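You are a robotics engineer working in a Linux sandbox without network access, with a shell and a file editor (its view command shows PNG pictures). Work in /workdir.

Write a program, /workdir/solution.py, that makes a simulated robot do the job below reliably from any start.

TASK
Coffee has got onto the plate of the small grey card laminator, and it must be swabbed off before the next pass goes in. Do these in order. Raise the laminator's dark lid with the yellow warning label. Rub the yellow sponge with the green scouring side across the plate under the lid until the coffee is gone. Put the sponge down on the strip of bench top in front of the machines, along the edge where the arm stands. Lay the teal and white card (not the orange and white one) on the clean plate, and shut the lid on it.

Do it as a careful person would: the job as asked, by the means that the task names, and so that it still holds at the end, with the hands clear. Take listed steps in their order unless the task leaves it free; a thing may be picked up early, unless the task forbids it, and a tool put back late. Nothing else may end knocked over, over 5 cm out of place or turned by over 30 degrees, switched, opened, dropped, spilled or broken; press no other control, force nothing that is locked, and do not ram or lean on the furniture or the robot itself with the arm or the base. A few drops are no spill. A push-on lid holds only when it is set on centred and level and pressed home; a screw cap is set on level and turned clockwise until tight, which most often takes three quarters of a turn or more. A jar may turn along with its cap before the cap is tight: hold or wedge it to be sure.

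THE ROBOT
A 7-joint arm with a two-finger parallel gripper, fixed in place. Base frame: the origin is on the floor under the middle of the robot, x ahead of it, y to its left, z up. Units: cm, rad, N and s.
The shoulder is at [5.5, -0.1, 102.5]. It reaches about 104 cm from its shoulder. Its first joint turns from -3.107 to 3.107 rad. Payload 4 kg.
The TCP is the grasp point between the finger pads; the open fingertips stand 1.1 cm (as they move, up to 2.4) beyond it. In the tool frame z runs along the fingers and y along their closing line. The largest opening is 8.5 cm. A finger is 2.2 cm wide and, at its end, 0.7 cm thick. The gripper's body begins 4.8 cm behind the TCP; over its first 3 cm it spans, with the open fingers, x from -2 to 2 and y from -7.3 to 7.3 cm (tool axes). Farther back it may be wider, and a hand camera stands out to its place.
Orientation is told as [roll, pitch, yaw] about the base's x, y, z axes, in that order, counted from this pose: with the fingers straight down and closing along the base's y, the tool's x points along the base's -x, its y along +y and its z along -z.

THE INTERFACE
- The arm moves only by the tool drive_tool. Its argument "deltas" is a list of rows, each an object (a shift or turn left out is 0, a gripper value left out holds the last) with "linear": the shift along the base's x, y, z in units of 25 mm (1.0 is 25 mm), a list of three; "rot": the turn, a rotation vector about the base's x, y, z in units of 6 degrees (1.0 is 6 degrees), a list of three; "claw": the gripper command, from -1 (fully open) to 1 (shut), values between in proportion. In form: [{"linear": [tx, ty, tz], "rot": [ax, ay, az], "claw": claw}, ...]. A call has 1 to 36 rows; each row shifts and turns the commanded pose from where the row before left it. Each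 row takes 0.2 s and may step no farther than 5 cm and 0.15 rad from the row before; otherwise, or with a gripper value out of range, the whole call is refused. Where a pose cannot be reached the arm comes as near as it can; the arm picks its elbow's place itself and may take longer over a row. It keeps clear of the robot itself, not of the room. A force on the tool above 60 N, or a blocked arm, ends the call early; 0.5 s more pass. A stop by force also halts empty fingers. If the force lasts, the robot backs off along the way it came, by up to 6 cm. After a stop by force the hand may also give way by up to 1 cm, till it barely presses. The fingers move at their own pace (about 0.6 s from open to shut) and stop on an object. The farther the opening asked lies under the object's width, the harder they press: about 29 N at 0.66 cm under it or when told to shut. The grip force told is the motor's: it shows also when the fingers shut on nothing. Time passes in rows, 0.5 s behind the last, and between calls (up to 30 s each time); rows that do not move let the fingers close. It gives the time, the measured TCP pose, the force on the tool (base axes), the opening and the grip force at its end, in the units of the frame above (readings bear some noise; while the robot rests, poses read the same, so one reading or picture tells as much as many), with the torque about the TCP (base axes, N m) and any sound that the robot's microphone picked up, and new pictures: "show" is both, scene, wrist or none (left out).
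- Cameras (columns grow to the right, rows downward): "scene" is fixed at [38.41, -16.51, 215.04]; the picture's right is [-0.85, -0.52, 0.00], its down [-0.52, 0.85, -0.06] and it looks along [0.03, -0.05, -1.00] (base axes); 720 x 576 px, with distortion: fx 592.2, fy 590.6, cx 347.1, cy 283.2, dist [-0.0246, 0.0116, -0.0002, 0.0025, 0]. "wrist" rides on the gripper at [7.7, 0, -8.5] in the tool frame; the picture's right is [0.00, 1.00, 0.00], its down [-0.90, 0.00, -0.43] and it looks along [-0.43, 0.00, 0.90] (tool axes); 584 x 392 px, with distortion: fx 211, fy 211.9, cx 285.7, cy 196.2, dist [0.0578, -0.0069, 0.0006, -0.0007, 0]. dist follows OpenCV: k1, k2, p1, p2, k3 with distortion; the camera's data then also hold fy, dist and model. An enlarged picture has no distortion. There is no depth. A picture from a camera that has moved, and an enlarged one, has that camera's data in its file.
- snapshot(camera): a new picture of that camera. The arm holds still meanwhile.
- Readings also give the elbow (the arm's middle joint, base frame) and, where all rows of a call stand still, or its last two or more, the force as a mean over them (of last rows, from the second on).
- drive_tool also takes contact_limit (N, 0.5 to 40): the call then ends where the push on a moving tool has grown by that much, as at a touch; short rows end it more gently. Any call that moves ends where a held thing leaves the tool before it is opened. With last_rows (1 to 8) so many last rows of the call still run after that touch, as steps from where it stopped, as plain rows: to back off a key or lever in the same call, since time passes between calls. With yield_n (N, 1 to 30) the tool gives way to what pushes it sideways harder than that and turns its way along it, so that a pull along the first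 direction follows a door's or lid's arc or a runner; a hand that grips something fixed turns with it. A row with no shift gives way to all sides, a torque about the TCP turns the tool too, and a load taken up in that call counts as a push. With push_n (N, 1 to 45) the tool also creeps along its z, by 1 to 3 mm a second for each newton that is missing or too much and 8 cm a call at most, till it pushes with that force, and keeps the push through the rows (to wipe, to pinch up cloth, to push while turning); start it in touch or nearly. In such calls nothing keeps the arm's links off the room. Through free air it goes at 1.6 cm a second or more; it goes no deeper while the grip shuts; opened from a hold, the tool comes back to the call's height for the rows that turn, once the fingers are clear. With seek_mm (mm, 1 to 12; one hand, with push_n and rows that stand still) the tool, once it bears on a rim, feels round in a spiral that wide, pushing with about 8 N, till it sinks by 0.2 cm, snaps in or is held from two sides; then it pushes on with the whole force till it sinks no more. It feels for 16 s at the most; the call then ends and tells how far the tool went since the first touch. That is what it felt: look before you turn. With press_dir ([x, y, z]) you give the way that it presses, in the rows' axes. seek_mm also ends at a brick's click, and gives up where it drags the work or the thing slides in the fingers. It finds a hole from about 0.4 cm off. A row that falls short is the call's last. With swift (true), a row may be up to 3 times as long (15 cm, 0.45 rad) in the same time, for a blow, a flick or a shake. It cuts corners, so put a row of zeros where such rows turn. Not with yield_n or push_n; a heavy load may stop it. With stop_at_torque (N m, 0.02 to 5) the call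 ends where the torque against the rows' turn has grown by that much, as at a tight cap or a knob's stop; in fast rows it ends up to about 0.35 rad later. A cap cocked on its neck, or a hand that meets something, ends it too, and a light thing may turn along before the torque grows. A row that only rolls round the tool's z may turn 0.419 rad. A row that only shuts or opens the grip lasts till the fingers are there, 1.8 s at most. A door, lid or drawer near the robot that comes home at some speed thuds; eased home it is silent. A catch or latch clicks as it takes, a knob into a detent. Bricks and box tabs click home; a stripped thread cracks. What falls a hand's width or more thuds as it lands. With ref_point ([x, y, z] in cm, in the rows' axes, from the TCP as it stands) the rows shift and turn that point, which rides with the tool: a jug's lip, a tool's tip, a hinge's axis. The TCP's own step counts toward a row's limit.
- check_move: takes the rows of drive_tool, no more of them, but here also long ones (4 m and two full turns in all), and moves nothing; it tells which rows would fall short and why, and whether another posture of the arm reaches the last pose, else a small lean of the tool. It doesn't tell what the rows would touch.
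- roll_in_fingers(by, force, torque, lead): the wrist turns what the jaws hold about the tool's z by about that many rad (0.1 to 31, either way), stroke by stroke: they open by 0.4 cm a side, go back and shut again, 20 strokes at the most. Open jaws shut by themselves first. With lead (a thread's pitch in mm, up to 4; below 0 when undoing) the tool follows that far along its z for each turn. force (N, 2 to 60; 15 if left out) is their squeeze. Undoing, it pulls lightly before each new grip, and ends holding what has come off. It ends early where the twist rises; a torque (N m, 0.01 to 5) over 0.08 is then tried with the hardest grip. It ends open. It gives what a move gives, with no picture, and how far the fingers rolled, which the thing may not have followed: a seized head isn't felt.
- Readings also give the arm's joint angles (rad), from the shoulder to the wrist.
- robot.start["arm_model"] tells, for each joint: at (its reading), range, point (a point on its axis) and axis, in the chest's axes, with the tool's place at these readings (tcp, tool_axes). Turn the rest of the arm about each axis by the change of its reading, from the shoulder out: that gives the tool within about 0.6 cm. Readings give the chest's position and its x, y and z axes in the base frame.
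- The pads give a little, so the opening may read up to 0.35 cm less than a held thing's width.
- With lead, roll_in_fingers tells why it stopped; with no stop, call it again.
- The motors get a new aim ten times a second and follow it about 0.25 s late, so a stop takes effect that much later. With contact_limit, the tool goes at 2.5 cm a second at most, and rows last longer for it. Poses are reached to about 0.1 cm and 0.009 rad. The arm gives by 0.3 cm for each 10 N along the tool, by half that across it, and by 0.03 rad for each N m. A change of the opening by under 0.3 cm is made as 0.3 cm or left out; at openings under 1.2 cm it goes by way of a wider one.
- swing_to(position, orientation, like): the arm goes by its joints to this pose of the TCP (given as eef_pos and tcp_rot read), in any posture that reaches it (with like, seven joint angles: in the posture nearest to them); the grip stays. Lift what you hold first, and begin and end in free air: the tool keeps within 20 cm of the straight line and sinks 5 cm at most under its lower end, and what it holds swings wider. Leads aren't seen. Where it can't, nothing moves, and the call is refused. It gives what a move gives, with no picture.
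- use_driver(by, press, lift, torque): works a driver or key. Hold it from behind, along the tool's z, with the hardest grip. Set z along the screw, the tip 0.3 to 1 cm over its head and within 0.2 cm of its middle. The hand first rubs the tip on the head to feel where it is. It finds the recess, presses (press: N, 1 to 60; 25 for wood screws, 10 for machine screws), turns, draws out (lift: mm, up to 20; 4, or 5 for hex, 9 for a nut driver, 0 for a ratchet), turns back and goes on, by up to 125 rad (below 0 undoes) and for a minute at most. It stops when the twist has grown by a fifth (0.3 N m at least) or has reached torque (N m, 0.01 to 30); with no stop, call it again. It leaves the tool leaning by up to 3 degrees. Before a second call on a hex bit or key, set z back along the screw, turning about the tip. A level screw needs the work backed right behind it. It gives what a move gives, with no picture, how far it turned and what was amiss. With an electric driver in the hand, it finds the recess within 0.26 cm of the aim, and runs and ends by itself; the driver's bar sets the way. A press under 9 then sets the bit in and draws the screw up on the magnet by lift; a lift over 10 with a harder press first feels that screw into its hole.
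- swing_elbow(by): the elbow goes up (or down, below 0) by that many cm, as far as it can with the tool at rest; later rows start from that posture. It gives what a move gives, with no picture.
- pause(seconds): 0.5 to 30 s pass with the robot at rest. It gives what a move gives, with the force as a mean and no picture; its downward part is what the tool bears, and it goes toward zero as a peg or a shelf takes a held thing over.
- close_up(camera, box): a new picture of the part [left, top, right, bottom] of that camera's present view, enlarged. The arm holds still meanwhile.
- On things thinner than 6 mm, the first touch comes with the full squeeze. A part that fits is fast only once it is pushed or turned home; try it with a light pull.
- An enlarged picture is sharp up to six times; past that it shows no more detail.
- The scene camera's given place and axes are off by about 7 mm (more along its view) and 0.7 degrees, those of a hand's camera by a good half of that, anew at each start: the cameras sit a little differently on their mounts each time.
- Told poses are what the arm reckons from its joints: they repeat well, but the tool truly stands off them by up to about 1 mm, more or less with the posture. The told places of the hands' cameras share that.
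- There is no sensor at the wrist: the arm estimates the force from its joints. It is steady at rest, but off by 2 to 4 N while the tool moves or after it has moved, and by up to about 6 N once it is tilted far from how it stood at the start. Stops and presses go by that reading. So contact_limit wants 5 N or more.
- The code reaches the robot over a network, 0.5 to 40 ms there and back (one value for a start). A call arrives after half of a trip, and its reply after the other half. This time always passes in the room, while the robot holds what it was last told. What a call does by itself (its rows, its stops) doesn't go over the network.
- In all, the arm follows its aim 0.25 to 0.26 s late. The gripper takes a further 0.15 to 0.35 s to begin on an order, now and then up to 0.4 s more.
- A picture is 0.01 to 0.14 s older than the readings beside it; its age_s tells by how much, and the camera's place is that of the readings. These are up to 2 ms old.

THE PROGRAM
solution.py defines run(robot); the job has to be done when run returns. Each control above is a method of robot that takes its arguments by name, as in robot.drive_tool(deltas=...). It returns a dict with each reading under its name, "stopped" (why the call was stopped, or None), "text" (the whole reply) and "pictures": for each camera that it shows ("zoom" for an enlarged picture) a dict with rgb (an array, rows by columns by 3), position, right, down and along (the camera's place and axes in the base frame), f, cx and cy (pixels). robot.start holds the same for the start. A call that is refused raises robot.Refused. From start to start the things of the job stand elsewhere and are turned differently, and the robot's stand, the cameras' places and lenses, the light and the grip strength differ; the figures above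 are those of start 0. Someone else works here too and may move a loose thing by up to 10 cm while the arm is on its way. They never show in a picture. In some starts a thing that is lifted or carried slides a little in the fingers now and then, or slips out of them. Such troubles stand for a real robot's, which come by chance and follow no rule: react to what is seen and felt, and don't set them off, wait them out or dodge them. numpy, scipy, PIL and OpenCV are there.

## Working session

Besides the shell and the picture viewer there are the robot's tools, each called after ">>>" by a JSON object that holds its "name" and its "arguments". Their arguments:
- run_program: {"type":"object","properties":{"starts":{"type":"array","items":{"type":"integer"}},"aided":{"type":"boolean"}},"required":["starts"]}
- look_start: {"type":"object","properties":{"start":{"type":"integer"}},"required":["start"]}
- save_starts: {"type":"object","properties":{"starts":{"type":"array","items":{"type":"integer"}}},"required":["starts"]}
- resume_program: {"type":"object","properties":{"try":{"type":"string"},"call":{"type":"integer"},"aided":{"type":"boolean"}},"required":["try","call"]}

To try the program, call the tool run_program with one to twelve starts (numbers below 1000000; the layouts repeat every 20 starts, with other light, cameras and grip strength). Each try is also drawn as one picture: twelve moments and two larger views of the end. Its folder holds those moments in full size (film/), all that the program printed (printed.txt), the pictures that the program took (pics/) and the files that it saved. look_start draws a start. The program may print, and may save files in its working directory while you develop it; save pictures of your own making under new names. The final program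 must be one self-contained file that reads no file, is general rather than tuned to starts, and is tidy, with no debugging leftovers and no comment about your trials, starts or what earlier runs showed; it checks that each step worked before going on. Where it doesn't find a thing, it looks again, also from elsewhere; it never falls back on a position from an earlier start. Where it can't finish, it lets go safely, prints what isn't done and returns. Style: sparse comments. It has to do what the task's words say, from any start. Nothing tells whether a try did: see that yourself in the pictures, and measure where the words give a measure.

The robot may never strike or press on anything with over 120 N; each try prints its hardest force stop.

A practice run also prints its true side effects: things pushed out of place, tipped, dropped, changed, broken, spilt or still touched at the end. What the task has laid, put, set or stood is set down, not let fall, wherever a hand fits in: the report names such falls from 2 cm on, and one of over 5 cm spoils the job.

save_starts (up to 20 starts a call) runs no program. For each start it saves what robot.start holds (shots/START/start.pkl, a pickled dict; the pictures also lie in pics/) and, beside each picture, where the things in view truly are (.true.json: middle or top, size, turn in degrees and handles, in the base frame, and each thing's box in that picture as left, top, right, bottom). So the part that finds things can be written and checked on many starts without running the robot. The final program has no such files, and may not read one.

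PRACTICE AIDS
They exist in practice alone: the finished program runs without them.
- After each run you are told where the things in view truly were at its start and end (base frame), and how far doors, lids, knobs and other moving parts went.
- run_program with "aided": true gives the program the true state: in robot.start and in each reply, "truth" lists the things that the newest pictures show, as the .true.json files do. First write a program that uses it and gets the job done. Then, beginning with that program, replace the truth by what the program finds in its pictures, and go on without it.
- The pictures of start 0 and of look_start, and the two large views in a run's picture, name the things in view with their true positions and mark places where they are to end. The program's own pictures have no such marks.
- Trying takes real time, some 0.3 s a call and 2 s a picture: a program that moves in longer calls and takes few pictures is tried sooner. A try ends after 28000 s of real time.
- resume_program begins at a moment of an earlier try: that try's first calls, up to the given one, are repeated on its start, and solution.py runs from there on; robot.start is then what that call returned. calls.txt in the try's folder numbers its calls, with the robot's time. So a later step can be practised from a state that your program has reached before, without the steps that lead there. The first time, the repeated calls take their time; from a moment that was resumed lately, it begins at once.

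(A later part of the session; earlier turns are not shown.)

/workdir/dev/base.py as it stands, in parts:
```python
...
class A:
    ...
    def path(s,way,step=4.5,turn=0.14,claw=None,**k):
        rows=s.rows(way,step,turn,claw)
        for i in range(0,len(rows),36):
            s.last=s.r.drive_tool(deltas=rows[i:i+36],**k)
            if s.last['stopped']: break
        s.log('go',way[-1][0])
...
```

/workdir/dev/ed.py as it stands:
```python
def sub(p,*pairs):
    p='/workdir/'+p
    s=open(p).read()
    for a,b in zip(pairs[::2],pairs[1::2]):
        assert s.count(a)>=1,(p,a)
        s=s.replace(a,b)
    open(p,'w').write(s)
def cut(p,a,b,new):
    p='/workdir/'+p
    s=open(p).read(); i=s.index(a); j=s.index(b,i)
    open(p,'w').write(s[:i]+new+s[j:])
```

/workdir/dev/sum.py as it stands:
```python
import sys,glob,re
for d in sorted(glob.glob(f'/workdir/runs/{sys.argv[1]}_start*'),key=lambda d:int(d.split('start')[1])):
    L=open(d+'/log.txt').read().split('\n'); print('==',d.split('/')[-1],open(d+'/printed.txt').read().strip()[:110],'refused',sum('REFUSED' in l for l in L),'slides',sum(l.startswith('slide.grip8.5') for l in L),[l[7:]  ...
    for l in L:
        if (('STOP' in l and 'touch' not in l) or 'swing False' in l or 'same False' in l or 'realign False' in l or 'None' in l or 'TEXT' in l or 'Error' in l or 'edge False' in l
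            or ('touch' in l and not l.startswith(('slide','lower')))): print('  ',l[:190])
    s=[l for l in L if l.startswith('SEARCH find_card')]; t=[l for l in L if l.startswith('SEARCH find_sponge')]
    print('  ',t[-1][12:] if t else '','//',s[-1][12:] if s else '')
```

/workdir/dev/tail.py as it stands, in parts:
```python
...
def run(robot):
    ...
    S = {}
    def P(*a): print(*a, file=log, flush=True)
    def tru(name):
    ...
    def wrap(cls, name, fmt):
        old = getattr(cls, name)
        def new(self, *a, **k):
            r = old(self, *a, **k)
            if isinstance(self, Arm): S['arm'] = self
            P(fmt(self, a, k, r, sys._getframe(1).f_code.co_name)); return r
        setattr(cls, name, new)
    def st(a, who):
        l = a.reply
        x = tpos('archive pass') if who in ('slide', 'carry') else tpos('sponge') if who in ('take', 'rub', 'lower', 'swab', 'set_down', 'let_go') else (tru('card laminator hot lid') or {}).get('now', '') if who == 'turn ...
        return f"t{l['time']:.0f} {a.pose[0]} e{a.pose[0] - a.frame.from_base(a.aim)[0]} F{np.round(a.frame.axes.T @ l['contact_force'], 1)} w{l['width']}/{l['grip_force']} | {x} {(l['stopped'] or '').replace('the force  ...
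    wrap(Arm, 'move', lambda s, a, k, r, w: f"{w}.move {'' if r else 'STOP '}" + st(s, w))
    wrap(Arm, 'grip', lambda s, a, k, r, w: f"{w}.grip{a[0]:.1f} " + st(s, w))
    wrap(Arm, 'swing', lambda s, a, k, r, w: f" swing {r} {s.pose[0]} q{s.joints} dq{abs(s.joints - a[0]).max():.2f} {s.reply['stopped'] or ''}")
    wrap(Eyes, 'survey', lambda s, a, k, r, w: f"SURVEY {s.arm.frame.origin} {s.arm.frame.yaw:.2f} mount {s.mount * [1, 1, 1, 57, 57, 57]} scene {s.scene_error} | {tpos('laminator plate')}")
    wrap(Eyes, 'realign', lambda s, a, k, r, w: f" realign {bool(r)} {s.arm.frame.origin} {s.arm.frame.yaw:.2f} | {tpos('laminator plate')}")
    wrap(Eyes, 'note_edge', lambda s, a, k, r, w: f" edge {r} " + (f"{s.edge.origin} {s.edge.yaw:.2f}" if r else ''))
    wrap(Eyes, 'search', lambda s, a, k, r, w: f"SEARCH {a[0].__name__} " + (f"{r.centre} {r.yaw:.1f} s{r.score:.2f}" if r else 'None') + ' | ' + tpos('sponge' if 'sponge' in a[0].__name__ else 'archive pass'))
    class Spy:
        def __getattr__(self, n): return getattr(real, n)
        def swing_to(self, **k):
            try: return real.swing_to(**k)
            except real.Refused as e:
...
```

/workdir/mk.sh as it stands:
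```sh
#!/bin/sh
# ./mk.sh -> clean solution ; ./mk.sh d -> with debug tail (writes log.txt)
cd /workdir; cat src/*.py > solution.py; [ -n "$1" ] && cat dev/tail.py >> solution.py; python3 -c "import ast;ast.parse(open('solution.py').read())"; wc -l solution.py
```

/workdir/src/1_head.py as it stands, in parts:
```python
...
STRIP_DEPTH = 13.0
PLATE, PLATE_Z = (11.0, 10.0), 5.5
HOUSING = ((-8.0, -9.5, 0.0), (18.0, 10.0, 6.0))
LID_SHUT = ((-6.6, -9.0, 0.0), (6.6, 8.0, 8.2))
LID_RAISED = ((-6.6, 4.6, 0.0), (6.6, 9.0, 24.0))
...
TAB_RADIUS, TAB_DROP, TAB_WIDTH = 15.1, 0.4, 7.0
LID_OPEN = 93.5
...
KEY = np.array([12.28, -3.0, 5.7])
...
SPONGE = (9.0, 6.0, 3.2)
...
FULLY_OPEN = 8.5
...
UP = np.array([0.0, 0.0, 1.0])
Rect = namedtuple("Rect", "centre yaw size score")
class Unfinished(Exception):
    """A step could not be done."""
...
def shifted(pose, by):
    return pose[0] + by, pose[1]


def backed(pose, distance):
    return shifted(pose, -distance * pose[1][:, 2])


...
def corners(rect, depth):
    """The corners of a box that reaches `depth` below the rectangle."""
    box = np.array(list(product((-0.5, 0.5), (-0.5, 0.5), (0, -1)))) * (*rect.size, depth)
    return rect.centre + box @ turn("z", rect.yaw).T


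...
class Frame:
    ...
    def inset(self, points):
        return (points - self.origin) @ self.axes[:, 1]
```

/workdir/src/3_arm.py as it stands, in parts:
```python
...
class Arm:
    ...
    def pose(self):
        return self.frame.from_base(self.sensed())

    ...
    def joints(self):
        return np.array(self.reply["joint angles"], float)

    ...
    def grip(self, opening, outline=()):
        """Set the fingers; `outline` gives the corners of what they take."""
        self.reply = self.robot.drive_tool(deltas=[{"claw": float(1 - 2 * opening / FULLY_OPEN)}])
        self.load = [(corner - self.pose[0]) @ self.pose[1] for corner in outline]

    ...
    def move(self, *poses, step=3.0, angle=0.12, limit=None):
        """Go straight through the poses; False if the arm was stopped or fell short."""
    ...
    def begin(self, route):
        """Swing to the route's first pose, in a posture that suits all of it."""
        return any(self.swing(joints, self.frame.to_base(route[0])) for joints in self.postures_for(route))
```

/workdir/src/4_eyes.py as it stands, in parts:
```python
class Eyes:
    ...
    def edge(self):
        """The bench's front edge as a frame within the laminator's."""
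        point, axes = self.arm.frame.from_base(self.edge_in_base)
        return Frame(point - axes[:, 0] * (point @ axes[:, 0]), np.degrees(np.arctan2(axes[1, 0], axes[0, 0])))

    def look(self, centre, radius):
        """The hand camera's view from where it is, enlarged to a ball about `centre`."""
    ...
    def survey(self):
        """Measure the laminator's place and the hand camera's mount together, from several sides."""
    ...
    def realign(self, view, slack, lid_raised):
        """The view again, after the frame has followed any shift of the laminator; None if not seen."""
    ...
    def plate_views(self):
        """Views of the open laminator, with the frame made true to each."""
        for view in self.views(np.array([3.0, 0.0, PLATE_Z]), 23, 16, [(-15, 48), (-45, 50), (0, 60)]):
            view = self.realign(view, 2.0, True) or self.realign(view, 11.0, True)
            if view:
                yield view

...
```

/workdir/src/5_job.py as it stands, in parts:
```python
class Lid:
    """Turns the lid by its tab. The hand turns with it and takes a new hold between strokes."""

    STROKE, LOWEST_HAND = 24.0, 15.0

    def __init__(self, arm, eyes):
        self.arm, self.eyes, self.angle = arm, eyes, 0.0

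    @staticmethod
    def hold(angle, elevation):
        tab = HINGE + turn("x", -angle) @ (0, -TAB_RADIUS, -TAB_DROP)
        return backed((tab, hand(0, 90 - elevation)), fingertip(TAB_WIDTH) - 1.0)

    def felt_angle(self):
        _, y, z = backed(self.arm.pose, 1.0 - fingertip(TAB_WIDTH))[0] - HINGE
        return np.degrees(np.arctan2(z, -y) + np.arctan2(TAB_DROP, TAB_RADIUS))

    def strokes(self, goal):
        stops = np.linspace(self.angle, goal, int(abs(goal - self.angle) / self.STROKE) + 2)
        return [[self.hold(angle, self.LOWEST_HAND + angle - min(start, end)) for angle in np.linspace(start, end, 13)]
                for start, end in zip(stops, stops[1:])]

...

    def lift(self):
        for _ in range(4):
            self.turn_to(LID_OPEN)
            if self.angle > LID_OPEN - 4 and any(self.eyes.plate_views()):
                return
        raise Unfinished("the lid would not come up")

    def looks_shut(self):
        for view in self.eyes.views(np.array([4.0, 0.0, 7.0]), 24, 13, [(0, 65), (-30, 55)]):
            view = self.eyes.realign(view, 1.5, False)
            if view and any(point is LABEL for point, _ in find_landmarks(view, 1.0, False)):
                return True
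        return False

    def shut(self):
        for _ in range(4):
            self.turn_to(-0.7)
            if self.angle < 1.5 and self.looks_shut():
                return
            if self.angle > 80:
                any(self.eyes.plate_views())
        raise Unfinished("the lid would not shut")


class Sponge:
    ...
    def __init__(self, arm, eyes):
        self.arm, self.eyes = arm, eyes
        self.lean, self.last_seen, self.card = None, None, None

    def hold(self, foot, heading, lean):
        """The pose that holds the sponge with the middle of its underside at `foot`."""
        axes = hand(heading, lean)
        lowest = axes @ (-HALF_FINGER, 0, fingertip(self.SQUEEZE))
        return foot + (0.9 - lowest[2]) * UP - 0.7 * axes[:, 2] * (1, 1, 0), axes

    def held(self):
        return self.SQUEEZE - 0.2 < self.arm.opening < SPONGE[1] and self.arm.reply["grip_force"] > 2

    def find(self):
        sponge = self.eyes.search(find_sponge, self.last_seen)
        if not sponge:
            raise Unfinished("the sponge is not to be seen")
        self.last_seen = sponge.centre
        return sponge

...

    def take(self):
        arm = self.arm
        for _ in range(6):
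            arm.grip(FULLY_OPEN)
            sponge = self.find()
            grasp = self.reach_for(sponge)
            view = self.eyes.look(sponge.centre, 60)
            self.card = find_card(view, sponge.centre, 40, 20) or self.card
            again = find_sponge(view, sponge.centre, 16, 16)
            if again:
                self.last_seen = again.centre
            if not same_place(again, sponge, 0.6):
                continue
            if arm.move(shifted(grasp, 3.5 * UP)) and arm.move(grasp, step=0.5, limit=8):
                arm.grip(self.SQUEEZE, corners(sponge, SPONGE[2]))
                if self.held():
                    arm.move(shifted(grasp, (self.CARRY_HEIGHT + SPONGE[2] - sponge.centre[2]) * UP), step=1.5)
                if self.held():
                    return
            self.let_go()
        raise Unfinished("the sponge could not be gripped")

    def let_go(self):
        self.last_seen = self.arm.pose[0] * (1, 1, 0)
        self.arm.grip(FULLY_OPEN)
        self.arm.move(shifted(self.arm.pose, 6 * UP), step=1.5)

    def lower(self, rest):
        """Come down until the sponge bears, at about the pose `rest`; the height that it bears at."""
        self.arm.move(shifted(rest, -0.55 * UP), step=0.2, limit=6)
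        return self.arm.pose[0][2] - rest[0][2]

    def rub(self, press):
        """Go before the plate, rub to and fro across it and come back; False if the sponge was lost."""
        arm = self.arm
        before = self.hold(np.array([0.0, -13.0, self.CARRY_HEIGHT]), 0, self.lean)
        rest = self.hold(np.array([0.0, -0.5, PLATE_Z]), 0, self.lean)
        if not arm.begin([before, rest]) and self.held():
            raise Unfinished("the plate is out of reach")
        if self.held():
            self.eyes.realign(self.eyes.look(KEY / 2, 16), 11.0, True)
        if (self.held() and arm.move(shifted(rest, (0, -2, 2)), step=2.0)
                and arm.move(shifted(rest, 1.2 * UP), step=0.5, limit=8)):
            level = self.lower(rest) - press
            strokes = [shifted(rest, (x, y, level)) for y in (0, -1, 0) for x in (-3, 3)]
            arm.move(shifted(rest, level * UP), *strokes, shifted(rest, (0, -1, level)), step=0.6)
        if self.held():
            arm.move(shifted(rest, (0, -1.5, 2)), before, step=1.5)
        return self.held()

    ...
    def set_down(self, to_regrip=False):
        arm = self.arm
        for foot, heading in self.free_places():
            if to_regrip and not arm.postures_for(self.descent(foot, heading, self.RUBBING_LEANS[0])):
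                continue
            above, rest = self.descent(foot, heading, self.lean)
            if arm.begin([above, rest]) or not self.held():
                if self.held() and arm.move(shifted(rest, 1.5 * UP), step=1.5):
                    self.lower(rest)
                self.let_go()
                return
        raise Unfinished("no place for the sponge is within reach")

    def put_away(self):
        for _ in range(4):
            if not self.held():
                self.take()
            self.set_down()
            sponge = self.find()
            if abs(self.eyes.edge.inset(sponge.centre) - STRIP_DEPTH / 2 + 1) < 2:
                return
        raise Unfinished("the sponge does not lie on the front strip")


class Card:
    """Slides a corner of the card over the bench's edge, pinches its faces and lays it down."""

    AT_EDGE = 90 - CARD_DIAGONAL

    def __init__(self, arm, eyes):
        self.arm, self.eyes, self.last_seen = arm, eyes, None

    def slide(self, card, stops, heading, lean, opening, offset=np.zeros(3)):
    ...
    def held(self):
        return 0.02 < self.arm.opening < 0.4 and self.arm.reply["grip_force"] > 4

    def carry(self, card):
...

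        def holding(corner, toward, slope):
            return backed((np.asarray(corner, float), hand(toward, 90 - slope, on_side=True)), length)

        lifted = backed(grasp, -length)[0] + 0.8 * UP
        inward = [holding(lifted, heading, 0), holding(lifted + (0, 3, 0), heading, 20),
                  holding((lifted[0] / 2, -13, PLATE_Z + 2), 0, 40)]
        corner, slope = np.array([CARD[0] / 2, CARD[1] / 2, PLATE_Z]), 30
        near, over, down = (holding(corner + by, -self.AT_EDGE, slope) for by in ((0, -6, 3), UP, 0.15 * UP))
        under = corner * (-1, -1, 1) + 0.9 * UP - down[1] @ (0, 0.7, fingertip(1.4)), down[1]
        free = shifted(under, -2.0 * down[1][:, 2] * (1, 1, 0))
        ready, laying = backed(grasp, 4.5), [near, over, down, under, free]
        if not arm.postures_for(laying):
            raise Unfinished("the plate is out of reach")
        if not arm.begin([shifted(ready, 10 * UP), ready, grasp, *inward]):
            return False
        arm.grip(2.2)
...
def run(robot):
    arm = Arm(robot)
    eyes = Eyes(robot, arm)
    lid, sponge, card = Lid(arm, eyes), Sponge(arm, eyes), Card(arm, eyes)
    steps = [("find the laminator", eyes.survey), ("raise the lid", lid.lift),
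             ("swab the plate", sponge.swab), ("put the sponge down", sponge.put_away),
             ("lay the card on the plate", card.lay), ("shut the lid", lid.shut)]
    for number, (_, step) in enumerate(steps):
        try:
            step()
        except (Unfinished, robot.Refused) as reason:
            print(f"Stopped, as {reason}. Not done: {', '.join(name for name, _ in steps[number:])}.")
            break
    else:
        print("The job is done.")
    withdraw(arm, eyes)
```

```bash
cd /workdir && cat > /tmp/e.py <<'E'
import sys; sys.path.insert(0,'/workdir/dev')
from ed import *
J='src/5_job.py'
sub(J,"    STROKE, LOWEST_HAND = 24.0, 15.0\n","    STROKE, LOWEST_HAND, SAG, AJAR = 25.0, 15.0, 0.35, 5.0\n")
cut(J,"    def strokes(self, goal):","    def lift(self):",'''    def stroke(self, start, end, count=13):
        return [self.hold(angle, self.LOWEST_HAND + angle - min(start, end)) for angle in np.linspace(start, end, count)]

    def has_tab(self):
        return abs(self.arm.opening - TAB_WIDTH) < 0.3 and self.arm.reply["grip_force"] > 4

    def ease_home(self):
        """Lower the held lid, slowly over the last of the way; True once it is felt to bear."""
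        way = [self.hold(angle, self.LOWEST_HAND + max(angle, 0)) for angle in np.arange(self.angle, -self.AJAR, -1.0)]
        last = 2 * int(self.AJAR) + 1
        return self.arm.move(*way[:-last]) and not self.arm.move(*way[-last:], step=0.08, limit=8)

    def turn_to(self, goal):
        """One attempt; `angle` tells afterwards how far the lid got."""
        arm, count = self.arm, int(abs(goal - self.angle) / self.STROKE) + 1
        stops = np.linspace(self.angle, goal, count + 1)
        plan = [pose for start, end in zip(stops, stops[1:]) for pose in self.stroke(start, end, 3)]
        ready = backed(plan[0], 4)
        clear = shifted(ready, (0, -2, 3))
        arm.grip(FULLY_OPEN)
        if not arm.begin([clear, ready] + plan):
            raise Unfinished("the lid is out of reach")
        whole = arm.move(ready)
        if self.angle == 0 and not self.eyes.realign(self.eyes.look(KEY / 2, 14), 1.5, False):
            arm.move(clear)
            self.eyes.survey()
            return False
        for end in stops[1:]:
            first, *rest = self.stroke(self.angle, end)
            whole = whole and arm.move(first, step=0.5, limit=10 if end == stops[1] else None)
            if whole:
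                arm.grip(TAB_WIDTH - 0.4)
                whole = self.has_tab()
            if not whole:
                break
            whole = (arm.move(*rest) if end > 0 else self.ease_home()) and self.has_tab()
            self.angle = max(self.felt_angle() - self.SAG, 0)
            arm.grip(FULLY_OPEN)
        if not whole:
            arm.grip(FULLY_OPEN)
        arm.move(backed(arm.pose, 4), shifted(backed(arm.pose, 7), (0, -2, 2)))
        arm.obstacles = [HOUSING, LID_RAISED if self.angle > 80 else LID_SHUT if self.angle < 10 else LID_SWEEP]
        return whole

''')
sub(J,'''            self.turn_to(LID_OPEN)
            if self.angle > LID_OPEN - 4 and any(self.eyes.plate_views()):''','''            if self.turn_to(LID_OPEN) and any(self.eyes.plate_views()):''',
'''            self.turn_to(-0.7)
            if self.angle < 1.5 and self.looks_shut():''','''            if self.turn_to(0.0) and self.angle < 3 and self.looks_shut():''',
"np.array([0.0, -13.0, self.CARRY_HEIGHT])","np.array([0.0, -14.5, self.CARRY_HEIGHT])",
'''        if (self.held() and arm.move(shifted(rest, (0, -2, 2)), step=2.0)
                and arm.move(shifted(rest, 1.2 * UP), step=0.5, limit=8)):
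            level = self.lower(rest) - press
''','''        if self.held() and arm.move(shifted(rest, (0, -2, 2)), step=2.0):
            arm.move(shifted(rest, 2 * UP), step=0.5, limit=8)
            level = self.lower(rest)
            if level > 0.6:
                # It has crept down in the fingers: take it deeper while the plate bears it.
                arm.grip(SPONGE[1] + 1.5)
                arm.move(rest, step=0.3, limit=8)
                arm.grip(self.SQUEEZE, corners(Rect(foot + SPONGE[2] * UP, 90, SPONGE[:2], 0), SPONGE[2]))
                level = 0.1
            level -= press
''',"        rest = self.hold(np.array([0.0, -0.5, PLATE_Z]), 0, self.lean)\n","        foot = np.array([0.0, -0.5, PLATE_Z])\n        rest = self.hold(foot, 0, self.lean)\n",
"self.lean, self.last_seen, self.card = None, None, None","self.lean, self.last_seen, self.card, self.was_set_down = None, None, None, False",
'''                if self.held() and arm.move(shifted(rest, 1.5 * UP), step=1.5):
                    self.lower(rest)
                self.let_go()
                return
''','''                self.was_set_down = self.held() and arm.move(shifted(rest, 2 * UP), step=1.5) and self.held()
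                if self.was_set_down:
                    self.lower(rest)
                self.let_go()
                return
''',"((0, -6, 3), UP, 0.15 * UP)","((0, -7, 2), 1.5 * UP, 0.15 * UP)",
'''    def take(self):
        arm = self.arm
''','''    def take(self):
        arm, self.was_set_down = self.arm, False
''')
cut(J,"    def put_away(self):","class Card",'''    def put_away(self):
        for _ in range(5):
            if self.was_set_down and abs(self.eyes.edge.inset(self.find().centre) - STRIP_DEPTH / 2 + 1) < 2:
                return
            if not self.held():
                self.take()
            self.set_down()
        raise Unfinished("the sponge does not lie on the front strip")


''')
sub(J,'''("shut the lid", lid.shut)]''','''("shut the lid", lid.shut),
             ("see that the sponge still lies in its place", sponge.put_away)]''')
sub('src/1_head.py',"HINGE = ","LID_SWEEP = ((-6.6, -9.0, 0.0), (6.6, 9.0, 24.0))\nHINGE = ")
sub('dev/tail.py',"    wrap(Eyes, 'survey'","""    wrap(Arm, 'swing_directly', lambda s, a, k, r, w: f"  via {s.pose[0]}{' LOAD' if s.load else ''}" if r and (len(a) < 2 or a[1] is None) else '')
    wrap(Eyes, 'survey'""","def P(*a): print(*a, file=log, flush=True)","def P(*a): a[0] and print(*a, file=log, flush=True)"," or a.joints[5] < 0.15"," or abs(a.joints[5]) < 0.15")
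E
python3 /tmp/e.py; ./mk.sh d
```

```text
1217 solution.py
```

>>> {"name": "run_program", "arguments": {"starts": [12,14,15,16,17,18], "aided": true}}

```text
start 12: the program ran to its end; ended at 381 s after 213 calls; force stops 0; side effects: none; picture: runs/017_start12/film.png
truly, at the start (base frame, cm): card laminator hot lid middle [63.1, -43.0, 94.9], turned to -0.0 degrees (shut 0.0, open 95.0); sponge middle [33.6, -13.8, 89.6]; binding bench front top [37.5, 50.0, 88.0], turned -90.0 degrees; archive pass middle [32.8, -42.7, 88.0], turned -97.0 degrees; laminator plate top [63.0, -43.0, 93.5], turned -90.0 degrees
truly, at the end (base frame, cm): card laminator hot lid middle [63.1, -43.0, 94.9], turned to -0.0 degrees (shut 0.0, open 95.0); sponge middle [37.4, -30.3, 89.6]; binding bench front top [37.5, 50.0, 88.0], turned -90.0 degrees; laminator plate top [63.0, -43.0, 93.5], turned -90.0 degrees; staple cartridge middle [36.5, -5.0, 88.9], turned -88.0 degrees; shelf card middle [37.5, -60.0, 88.0], turned -99.0 degrees; card laminator power switch middle [53.3, -54.4, 91.0], slid to 0.0 (shut 0.0, open 1.2); card laminator middle [63.5, -48.0, 91.8], turned -90.0 degrees; card laminator start key middle [60.0, -55.2, 93.8], slid to -0.0 (shut 0.0, open 0.2)
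truly, parts that move: card laminator hot lid turns from 0 (shut) to 95 (open) degrees: -0 at the start, -0 to 93.6 on the way, -0 at the end; card laminator power switch slides from 0 (shut) to 12 (open) mm: 0 at the start, 0 to 0 on the way, 0 at the end; card laminator start key slides from 0 (shut) to 2 (open) mm: -0 at the start, -0 to -0 on the way, -0 at the end; cover drawer slides from 0 (shut) to 343 (open) mm: 0 at the start, 0 to 0 on the way, 0 at the end; electric stapler magazine cover turns from 0 (shut) to 95 (open) degrees: -0 at the start, -0 to -0 on the way, -0 at the end; pencil drawer slides from 0 (shut) to 343 (open) mm: 0 at the start, 0 to 0 on the way, 0 at the end; electric stapler staple key slides from 0 (shut) to 2 (open) mm: -0 at the start, -0 to -0 on the way, -0 at the end
The job is done.

start 14: the program ran to its end; ended at 326 s after 185 calls; force stops 0; side effects: none; picture: runs/017_start14/film.png
truly, at the start (base frame, cm): card laminator hot lid middle [63.1, -38.0, 94.9], turned to -0.0 degrees (shut 0.0, open 95.0); sponge middle [40.4, -30.3, 89.6]; binding bench front top [37.5, 55.0, 88.0], turned -90.0 degrees; archive pass middle [39.8, -44.6, 88.0], turned -77.0 degrees; laminator plate top [63.0, -38.0, 93.5], turned -90.0 degrees; staple cartridge middle [36.5, 0.0, 88.9], turned -88.0 degrees; electric stapler staple key middle [67.0, 12.0, 100.8], slid to -0.0 (shut 0.0, open 0.2); electric stapler middle [62.0, 1.0, 94.2], turned -90.0 degrees
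truly, at the end (base frame, cm): card laminator hot lid middle [63.1, -38.0, 94.9], turned to -0.0 degrees (shut 0.0, open 95.0); sponge middle [37.6, -25.4, 89.6]; binding bench front top [37.5, 55.0, 88.0], turned -90.0 degrees; laminator plate top [63.0, -38.0, 93.5], turned -90.0 degrees; staple cartridge middle [36.5, 0.0, 88.9], turned -88.0 degrees; shelf card middle [37.5, -55.0, 88.0], turned -99.0 degrees; card laminator power switch middle [53.3, -49.4, 91.0], slid to 0.0 (shut 0.0, open 1.2); cover drawer middle [49.2, -40.1, 74.0], slid to 0.0 (shut 0.0, open 34.3); card laminator middle [63.5, -43.0, 91.8], turned -90.0 degrees; card laminator start key middle [60.0, -50.2, 93.8], slid to -0.0 (shut 0.0, open 0.2)
truly, parts that move: card laminator hot lid turns from 0 (shut) to 95 (open) degrees: -0 at the start, -0 to 93.9 on the way, -0 at the end; electric stapler staple key slides from 0 (shut) to 2 (open) mm: -0 at the start, -0 to -0 on the way, -0 at the end; card laminator power switch slides from 0 (shut) to 12 (open) mm: 0 at the start, 0 to 0 on the way, 0 at the end; card laminator start key slides from 0 (shut) to 2 (open) mm: -0 at the start, -0 to -0 on the way, -0 at the end; cover drawer slides from 0 (shut) to 343 (open) mm: 0 at the start, 0 to 0 on the way, 0 at the end; electric stapler magazine cover turns from 0 (shut) to 95 (open) degrees: -0 at the start, -0 to -0 on the way, -0 at the end; pencil drawer slides from 0 (shut) to 343 (open) mm: 0 at the start, 0 to 0 on the way, 0 at the end
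The job is done.

start 15: the program ran to its end; ended at 342 s after 199 calls; force stops 0; side effects: none; picture: runs/017_start15/film.png
truly, at the start (base frame, cm): card laminator hot lid middle [24.8, -71.5, 94.9], turned to -0.0 degrees (shut 0.0, open 95.0); sponge middle [25.8, -32.7, 89.6]; binding bench front top [72.5, 12.4, 88.0], turned -135.0 degrees; archive pass middle [13.2, -55.1, 88.0], turned -26.0 degrees; laminator plate top [24.7, -71.4, 93.5], turned -135.0 degrees; shelf card middle [-5.3, -65.4, 88.0], turned -144.0 degrees
truly, at the end (base frame, cm): card laminator hot lid middle [24.8, -71.5, 94.9], turned to -0.0 degrees (shut 0.0, open 95.0); sponge middle [17.5, -42.5, 89.6]; binding bench front top [72.5, 12.4, 88.0], turned -135.0 degrees; laminator plate top [24.7, -71.4, 93.5], turned -135.0 degrees; staple cartridge middle [32.9, -25.8, 88.9], turned -133.0 degrees; shelf card middle [-5.3, -65.4, 88.0], turned -144.0 degrees; card laminator power switch middle [9.9, -72.6, 91.0], slid to 0.0 (shut 0.0, open 1.2)
truly, parts that move: card laminator hot lid turns from 0 (shut) to 95 (open) degrees: -0 at the start, -0 to 95 on the way, -0 at the end; card laminator power switch slides from 0 (shut) to 12 (open) mm: 0 at the start, 0 to 0 on the way, 0 at the end; card laminator start key slides from 0 (shut) to 2 (open) mm: -0 at the start, -0 to -0 on the way, -0 at the end; cover drawer slides from 0 (shut) to 343 (open) mm: 0 at the start, 0 to 0 on the way, 0 at the end; electric stapler magazine cover turns from 0 (shut) to 95 (open) degrees: -0 at the start, -0 to -0 on the way, -0 at the end; pencil drawer slides from 0 (shut) to 343 (open) mm: 0 at the start, 0 to 0 on the way, 0 at the end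; electric stapler staple key slides from 0 (shut) to 2 (open) mm: -0 at the start, -0 to -0 on the way, -0 at the end
The job is done.

start 16: the program ran to its end; ended at 329 s after 189 calls; force stops 0; side effects: none; picture: runs/017_start16/film.png
truly, at the start (base frame, cm): card laminator hot lid middle [24.8, -78.6, 94.9], turned to -0.0 degrees (shut 0.0, open 95.0); sponge middle [27.2, -42.1, 89.6]; binding bench front top [72.5, 5.3, 88.0], turned -135.0 degrees; archive pass middle [11.6, -60.8, 88.0], turned 124.0 degrees; laminator plate top [24.8, -78.5, 93.5], turned -135.0 degrees; staple cartridge middle [32.9, -32.9, 88.9], turned -133.0 degrees
truly, at the end (base frame, cm): card laminator hot lid middle [24.8, -78.6, 94.9], turned to -0.0 degrees (shut 0.0, open 95.0); sponge middle [18.0, -49.5, 89.6]; binding bench front top [72.5, 5.3, 88.0], turned -135.0 degrees; laminator plate top [24.8, -78.5, 93.5], turned -135.0 degrees; staple cartridge middle [32.9, -32.9, 88.9], turned -133.0 degrees
truly, parts that move: card laminator hot lid turns from 0 (shut) to 95 (open) degrees: -0 at the start, -0 to 93.2 on the way, -0 at the end; card laminator power switch slides from 0 (shut) to 12 (open) mm: 0 at the start, 0 to 0 on the way, 0 at the end; card laminator start key slides from 0 (shut) to 2 (open) mm: -0 at the start, -0 to -0 on the way, -0 at the end; cover drawer slides from 0 (shut) to 343 (open) mm: 0 at the start, 0 to 0 on the way, 0 at the end; electric stapler magazine cover turns from 0 (shut) to 95 (open) degrees: -0 at the start, -0 to -0 on the way, -0 at the end; pencil drawer slides from 0 (shut) to 343 (open) mm: 0 at the start, 0 to 0 on the way, 0 at the end; electric stapler staple key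 slides from 0 (shut) to 2 (open) mm: -0 at the start, -0 to -0 on the way, -0 at the end
The job is done.

start 17: the program ran to its end; ended at 408 s after 230 calls; force stops 0; side effects: none; picture: runs/017_start17/film.png
truly, at the start (base frame, cm): card laminator hot lid middle [21.3, -68.0, 94.9], turned to -0.0 degrees (shut 0.0, open 95.0); sponge middle [14.2, -35.0, 89.6]; binding bench front top [68.9, 15.9, 88.0], turned -135.0 degrees; archive pass middle [5.7, -53.2, 88.0], turned 14.0 degrees; laminator plate top [21.2, -67.9, 93.5], turned -135.0 degrees; staple cartridge middle [29.3, -22.3, 88.9], turned -133.0 degrees; electric stapler staple key middle [59.4, -35.3, 100.8], slid to -0.0 (shut 0.0, open 0.2); electric stapler middle [48.1, -39.6, 94.2], turned -135.0 degrees
truly, at the end (base frame, cm): card laminator hot lid middle [21.3, -67.9, 94.9], turned to -0.0 degrees (shut 0.0, open 95.0); sponge middle [12.3, -40.9, 89.6]; binding bench front top [68.9, 15.9, 88.0], turned -135.0 degrees; laminator plate top [21.2, -67.9, 93.5], turned -135.0 degrees; staple cartridge middle [29.3, -22.3, 88.9], turned -133.0 degrees
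truly, parts that move: card laminator hot lid turns from 0 (shut) to 95 (open) degrees: -0 at the start, -0 to 94.2 on the way, -0 at the end; electric stapler staple key slides from 0 (shut) to 2 (open) mm: -0 at the start, -0 to -0 on the way, -0 at the end; card laminator power switch slides from 0 (shut) to 12 (open) mm: 0 at the start, 0 to 0 on the way, 0 at the end; card laminator start key slides from 0 (shut) to 2 (open) mm: -0 at the start, -0 to -0 on the way, -0 at the end; electric stapler magazine cover turns from 0 (shut) to 95 (open) degrees: -0 at the start, -0 to -0 on the way, -0 at the end; cover drawer slides from 0 (shut) to 343 (open) mm: 0 at the start, 0 to 0 on the way, 0 at the end; pencil drawer slides from 0 (shut) to 343 (open) mm: 0 at the start, 0 to 0 on the way, 0 at the end
The job is done.

start 18: the program ran to its end; ended at 453 s after 266 calls; force stops 0; side effects: none; picture: runs/017_start18/film.png
truly, at the start (base frame, cm): card laminator hot lid middle [17.8, -78.6, 94.9], turned to -0.0 degrees (shut 0.0, open 95.0); sponge middle [10.9, -59.4, 89.6]; binding bench front top [65.4, 5.3, 88.0], turned -135.0 degrees; archive pass middle [14.6, -43.3, 88.0], turned -46.0 degrees; laminator plate top [17.7, -78.5, 93.5], turned -135.0 degrees; staple cartridge middle [25.8, -32.9, 88.9], turned -133.0 degrees
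truly, at the end (base frame, cm): card laminator hot lid middle [17.7, -78.5, 94.9], turned to -0.0 degrees (shut 0.0, open 95.0); sponge middle [33.0, -27.5, 89.6]; binding bench front top [65.4, 5.3, 88.0], turned -135.0 degrees; laminator plate top [17.7, -78.5, 93.5], turned -135.0 degrees; staple cartridge middle [25.8, -32.9, 88.9], turned -133.0 degrees; electric stapler staple key middle [55.9, -46.0, 100.8], slid to -0.0 (shut 0.0, open 0.2); electric stapler middle [44.6, -50.2, 94.2], turned -135.0 degrees; electric stapler magazine cover middle [51.7, -57.3, 92.8], turned to -0.0 degrees (shut 0.0, open 95.0)
truly, parts that move: card laminator hot lid turns from 0 (shut) to 95 (open) degrees: -0 at the start, -0 to 94.4 on the way, -0 at the end; card laminator power switch slides from 0 (shut) to 12 (open) mm: 0 at the start, 0 to 0 on the way, 0 at the end; card laminator start key slides from 0 (shut) to 2 (open) mm: -0 at the start, -0 to -0 on the way, -0 at the end; cover drawer slides from 0 (shut) to 343 (open) mm: 0 at the start, 0 to 0 on the way, 0 at the end; electric stapler magazine cover turns from 0 (shut) to 95 (open) degrees: -0 at the start, -0 to -0 on the way, -0 at the end; pencil drawer slides from 0 (shut) to 343 (open) mm: 0 at the start, 0 to 0 on the way, 0 at the end; electric stapler staple key slides from 0 (shut) to 2 (open) mm: -0 at the start, -0 to -0 on the way, -0 at the end; cancelling perforator lever turns from 0 (shut) to 52 (open) degrees: -0 at the start, -0 to -0 on the way, -0 at the end
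The job is done.
```

```bash
cd /workdir && python3 dev/sum.py 017; grep LOAD runs/017*/log.txt | cut -c10- | tr '\n' ' '
```

```text
== 017_start12 The job is done. refused 10 slides 3 ['0.000']
    swing False [-23.08 -33.79  18.83] q[-0.9  -0.18  0.03  1.98 -0.23  1.13  0.61] dq0.38 
   ease_home.move STOP t368 [-0.06 -8.54  7.59] e[-0.06  0.11  0.  ] F[-3.4  0.7  2. ] w6.99/25.3 |  stopped in row 13: touch; the commanded pose now lies on the row's line, as far along as the
    swing False [-16.8  -33.56  16.89] q[-1.04 -0.21 -0.01  2.16 -0.33  0.74  0.74] dq0.30 
   sponge [-12.49 -25.49   3.2 ] -90.0 s0.90 | [-12.67 -25.56   1.21] 0.0 t91.2 // card [-0.13  0.17  5.58] 0.0 s0.96 | [-0.39  0.12  5.11] 0.3 t0
== 017_start14 The job is done. refused 14 slides 2 ['0.000']
    swing False [ -4.77 -35.75  19.33] q[-0.98 -0.12  0.03  2.   -0.01  0.77  0.43] dq0.27 
   ease_home.move STOP t310 [ 0.02 -8.59  7.41] e[0.02 0.03 0.57] F[-1.6 -0.6 -0.9] w7.01/16.6 |  stopped in row 8: touch; the commanded pose now lies on the row's line, as far along as the too
    swing False [-15.62 -30.68  12.9 ] q[-0.97 -0.08  0.04  2.18 -0.5   0.79  0.99] dq0.21 
    swing False [-16.14 -33.41  17.43] q[-1.33 -0.33 -0.3   2.22 -0.42  0.78  0.87] dq0.46 
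   sponge [-12.44 -25.36   3.2 ] 90.0 s0.84 | [-12.59 -25.41   1.66] 0.0 t91.2 // card [0.14 0.01 5.58] -0.0 s0.97 | [ 0.09 -0.1   5.56] 0.1 t0
== 017_start15 The job is done. refused 7 slides 3 ['0.000']
    same False [ 3.89 -5.39  0.  ] -0.4 s0.67
   ease_home.move STOP t328 [-0.05 -8.72  7.64] e[-0.05 -0.06 -0.01] F[-1.2  4.2  2.5] w6.98/17.4 |  stopped in row 12: touch; the commanded pose now lies on the row's line, as far along as the
    swing False [-18.28 -34.91  23.96] q[-1.47 -0.4   0.07  2.16 -0.29  0.72  0.69] dq0.10 
   sponge [-15.25 -25.43   3.2 ] -90.0 s0.89 | [-15.37 -25.43   1.53] 0.0 t91.2 // card [0.06 0.02 5.58] 0.6 s0.96 | [0.03 0.06 5.43] 0.9 t0
== 017_start16 The job is done. refused 1 slides 3 ['0.000']
    same False [ 9.03 -1.13  0.  ] -0.0 s0.37
   ease_home.move STOP t316 [-0.05 -8.58  7.53] e[-0.05  0.07  0.01] F[-1.9 -0.9  6.1] w7.0/18.9 |  stopped in row 13: touch; the commanded pose now lies on the row's line, as far along as the 
   sponge [-15.77 -25.16   3.2 ] 88.2 s0.92 | [-15.88 -24.99   1.6 ] 0.0 t91.2 // card [0.34 0.25 5.58] 1.2 s0.92 | [0.23 0.38 5.5 ] 1.7 t0
== 017_start17 The job is done. refused 3 slides 4 ['0.000']
    swing False [ -2.47 -21.24  27.53] q[-1.9   0.07  0.09  1.92 -1.18  0.89  0.42] dq1.54 the held thing left the tool; the commanded pose is now the measured one
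   ease_home.move STOP t393 [ 0.14 -8.73  7.27] e[ 0.14 -0.1   0.17] F[ 4.3 -1.8  2.3] w6.99/19.8 |  stopped in row 8: touch; the commanded pose now lies on the row's line, as far along as the 
   sponge [-12.65 -25.64   3.2 ] -90.0 s0.92 | [-12.47 -25.52   1.65] 0.0 t91.2 // card [-0.02  0.35  5.58] 3.8 s0.93 | [0.11 0.4  5.55] 4.5 t0
== 017_start18 The job is done. refused 8 slides 5 ['0.000']
    swing False [ -2.16 -21.2   26.11] q[-1.8   0.38  0.24  1.54 -1.17  1.04  0.27] dq1.52 the held thing left the tool; the commanded pose is now the measured one
   ease_home.move STOP t442 [ 0.05 -8.62  7.6 ] e[ 0.05  0.04 -0.01] F[ 4.9 -1.2  3.7] w6.99/17.6 |  stopped in row 13: touch; the commanded pose now lies on the row's line, as far along as the
    swing False [-44.33 -34.16  15.25] q[-1.06 -0.3   0.06  2.26 -0.32  0.79  0.78] dq0.42 
   sponge [-46.73 -25.47   3.2 ] 28.3 s0.92 | [-46.79 -25.36   1.51] 0.0 t91.2 // card [-0.06  0.    5.58] 1.0 s0.96 | [-0.03 -0.08  5.41] 1.1 t0
start12/log.txt:  via [-12.77  -3.06  24.37] LOAD start12/log.txt:  via [-6.03 -4.53 29.85] LOAD start12/log.txt:  via [ -1.63 -15.84  28.77] LOAD start12/log.txt:  via [ -1.63 -15.84  28.77] LOAD start12/log.txt:  via [ -1.63 -15.84  28.77] LOAD start12/log.txt:  via [ -3.58 -20.97  30.18] LOAD start14/log.txt:  via [ -3.24 -21.61  30.92] LOAD start14/log.txt:  via [  0.52 -13.43  17.68] LOAD start14/log.txt:  via [ -0.41 -10.94  13.53] LOAD start15/log.txt:  via [-15.56  -5.28  13.96] LOAD start15/log.txt:  via [-7.31 -6.   13.47] LOAD start15/log.txt:  via [ -2.34 -22.    31.06] LOAD start15/log.txt:  via [  1.07 -12.25  19.43] LOAD start16/log.txt:  via [ -1.75 -21.89  31.52] LOAD start16/log.txt:  via [  1.25 -10.94  21.42] LOAD start17/log.txt:  via [-7.61 -8.08 12.96] LOAD start17/log.txt: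  via [-3.07 -8.09 12.38] LOAD start17/log.txt:  via [ -1.93 -21.5   29.48] LOAD start17/log.txt:  via [  1.08 -12.98  17.15] LOAD start18/log.txt:  via [-13.89   0.06  26.41] LOAD start18/log.txt:  via [-29.41  -0.09  36.88] LOAD start18/log.txt:  via [-29.41  -0.09  36.88] LOAD start18/log.txt:  via [-40.38 -11.33  37.36] LOAD start18/log.txt:  via [-45.43 -28.63  29.45] LOAD start18/log.txt:  via [-45.43 -28.63  29.45] LOAD start18/log.txt:  via [-45.43 -28.63  29.45] LOAD start18/log.txt:  via [ -2.99 -21.76  31.  ] LOAD start18/log.txt:  via [  0.44 -11.92  19.72] LOAD 
```

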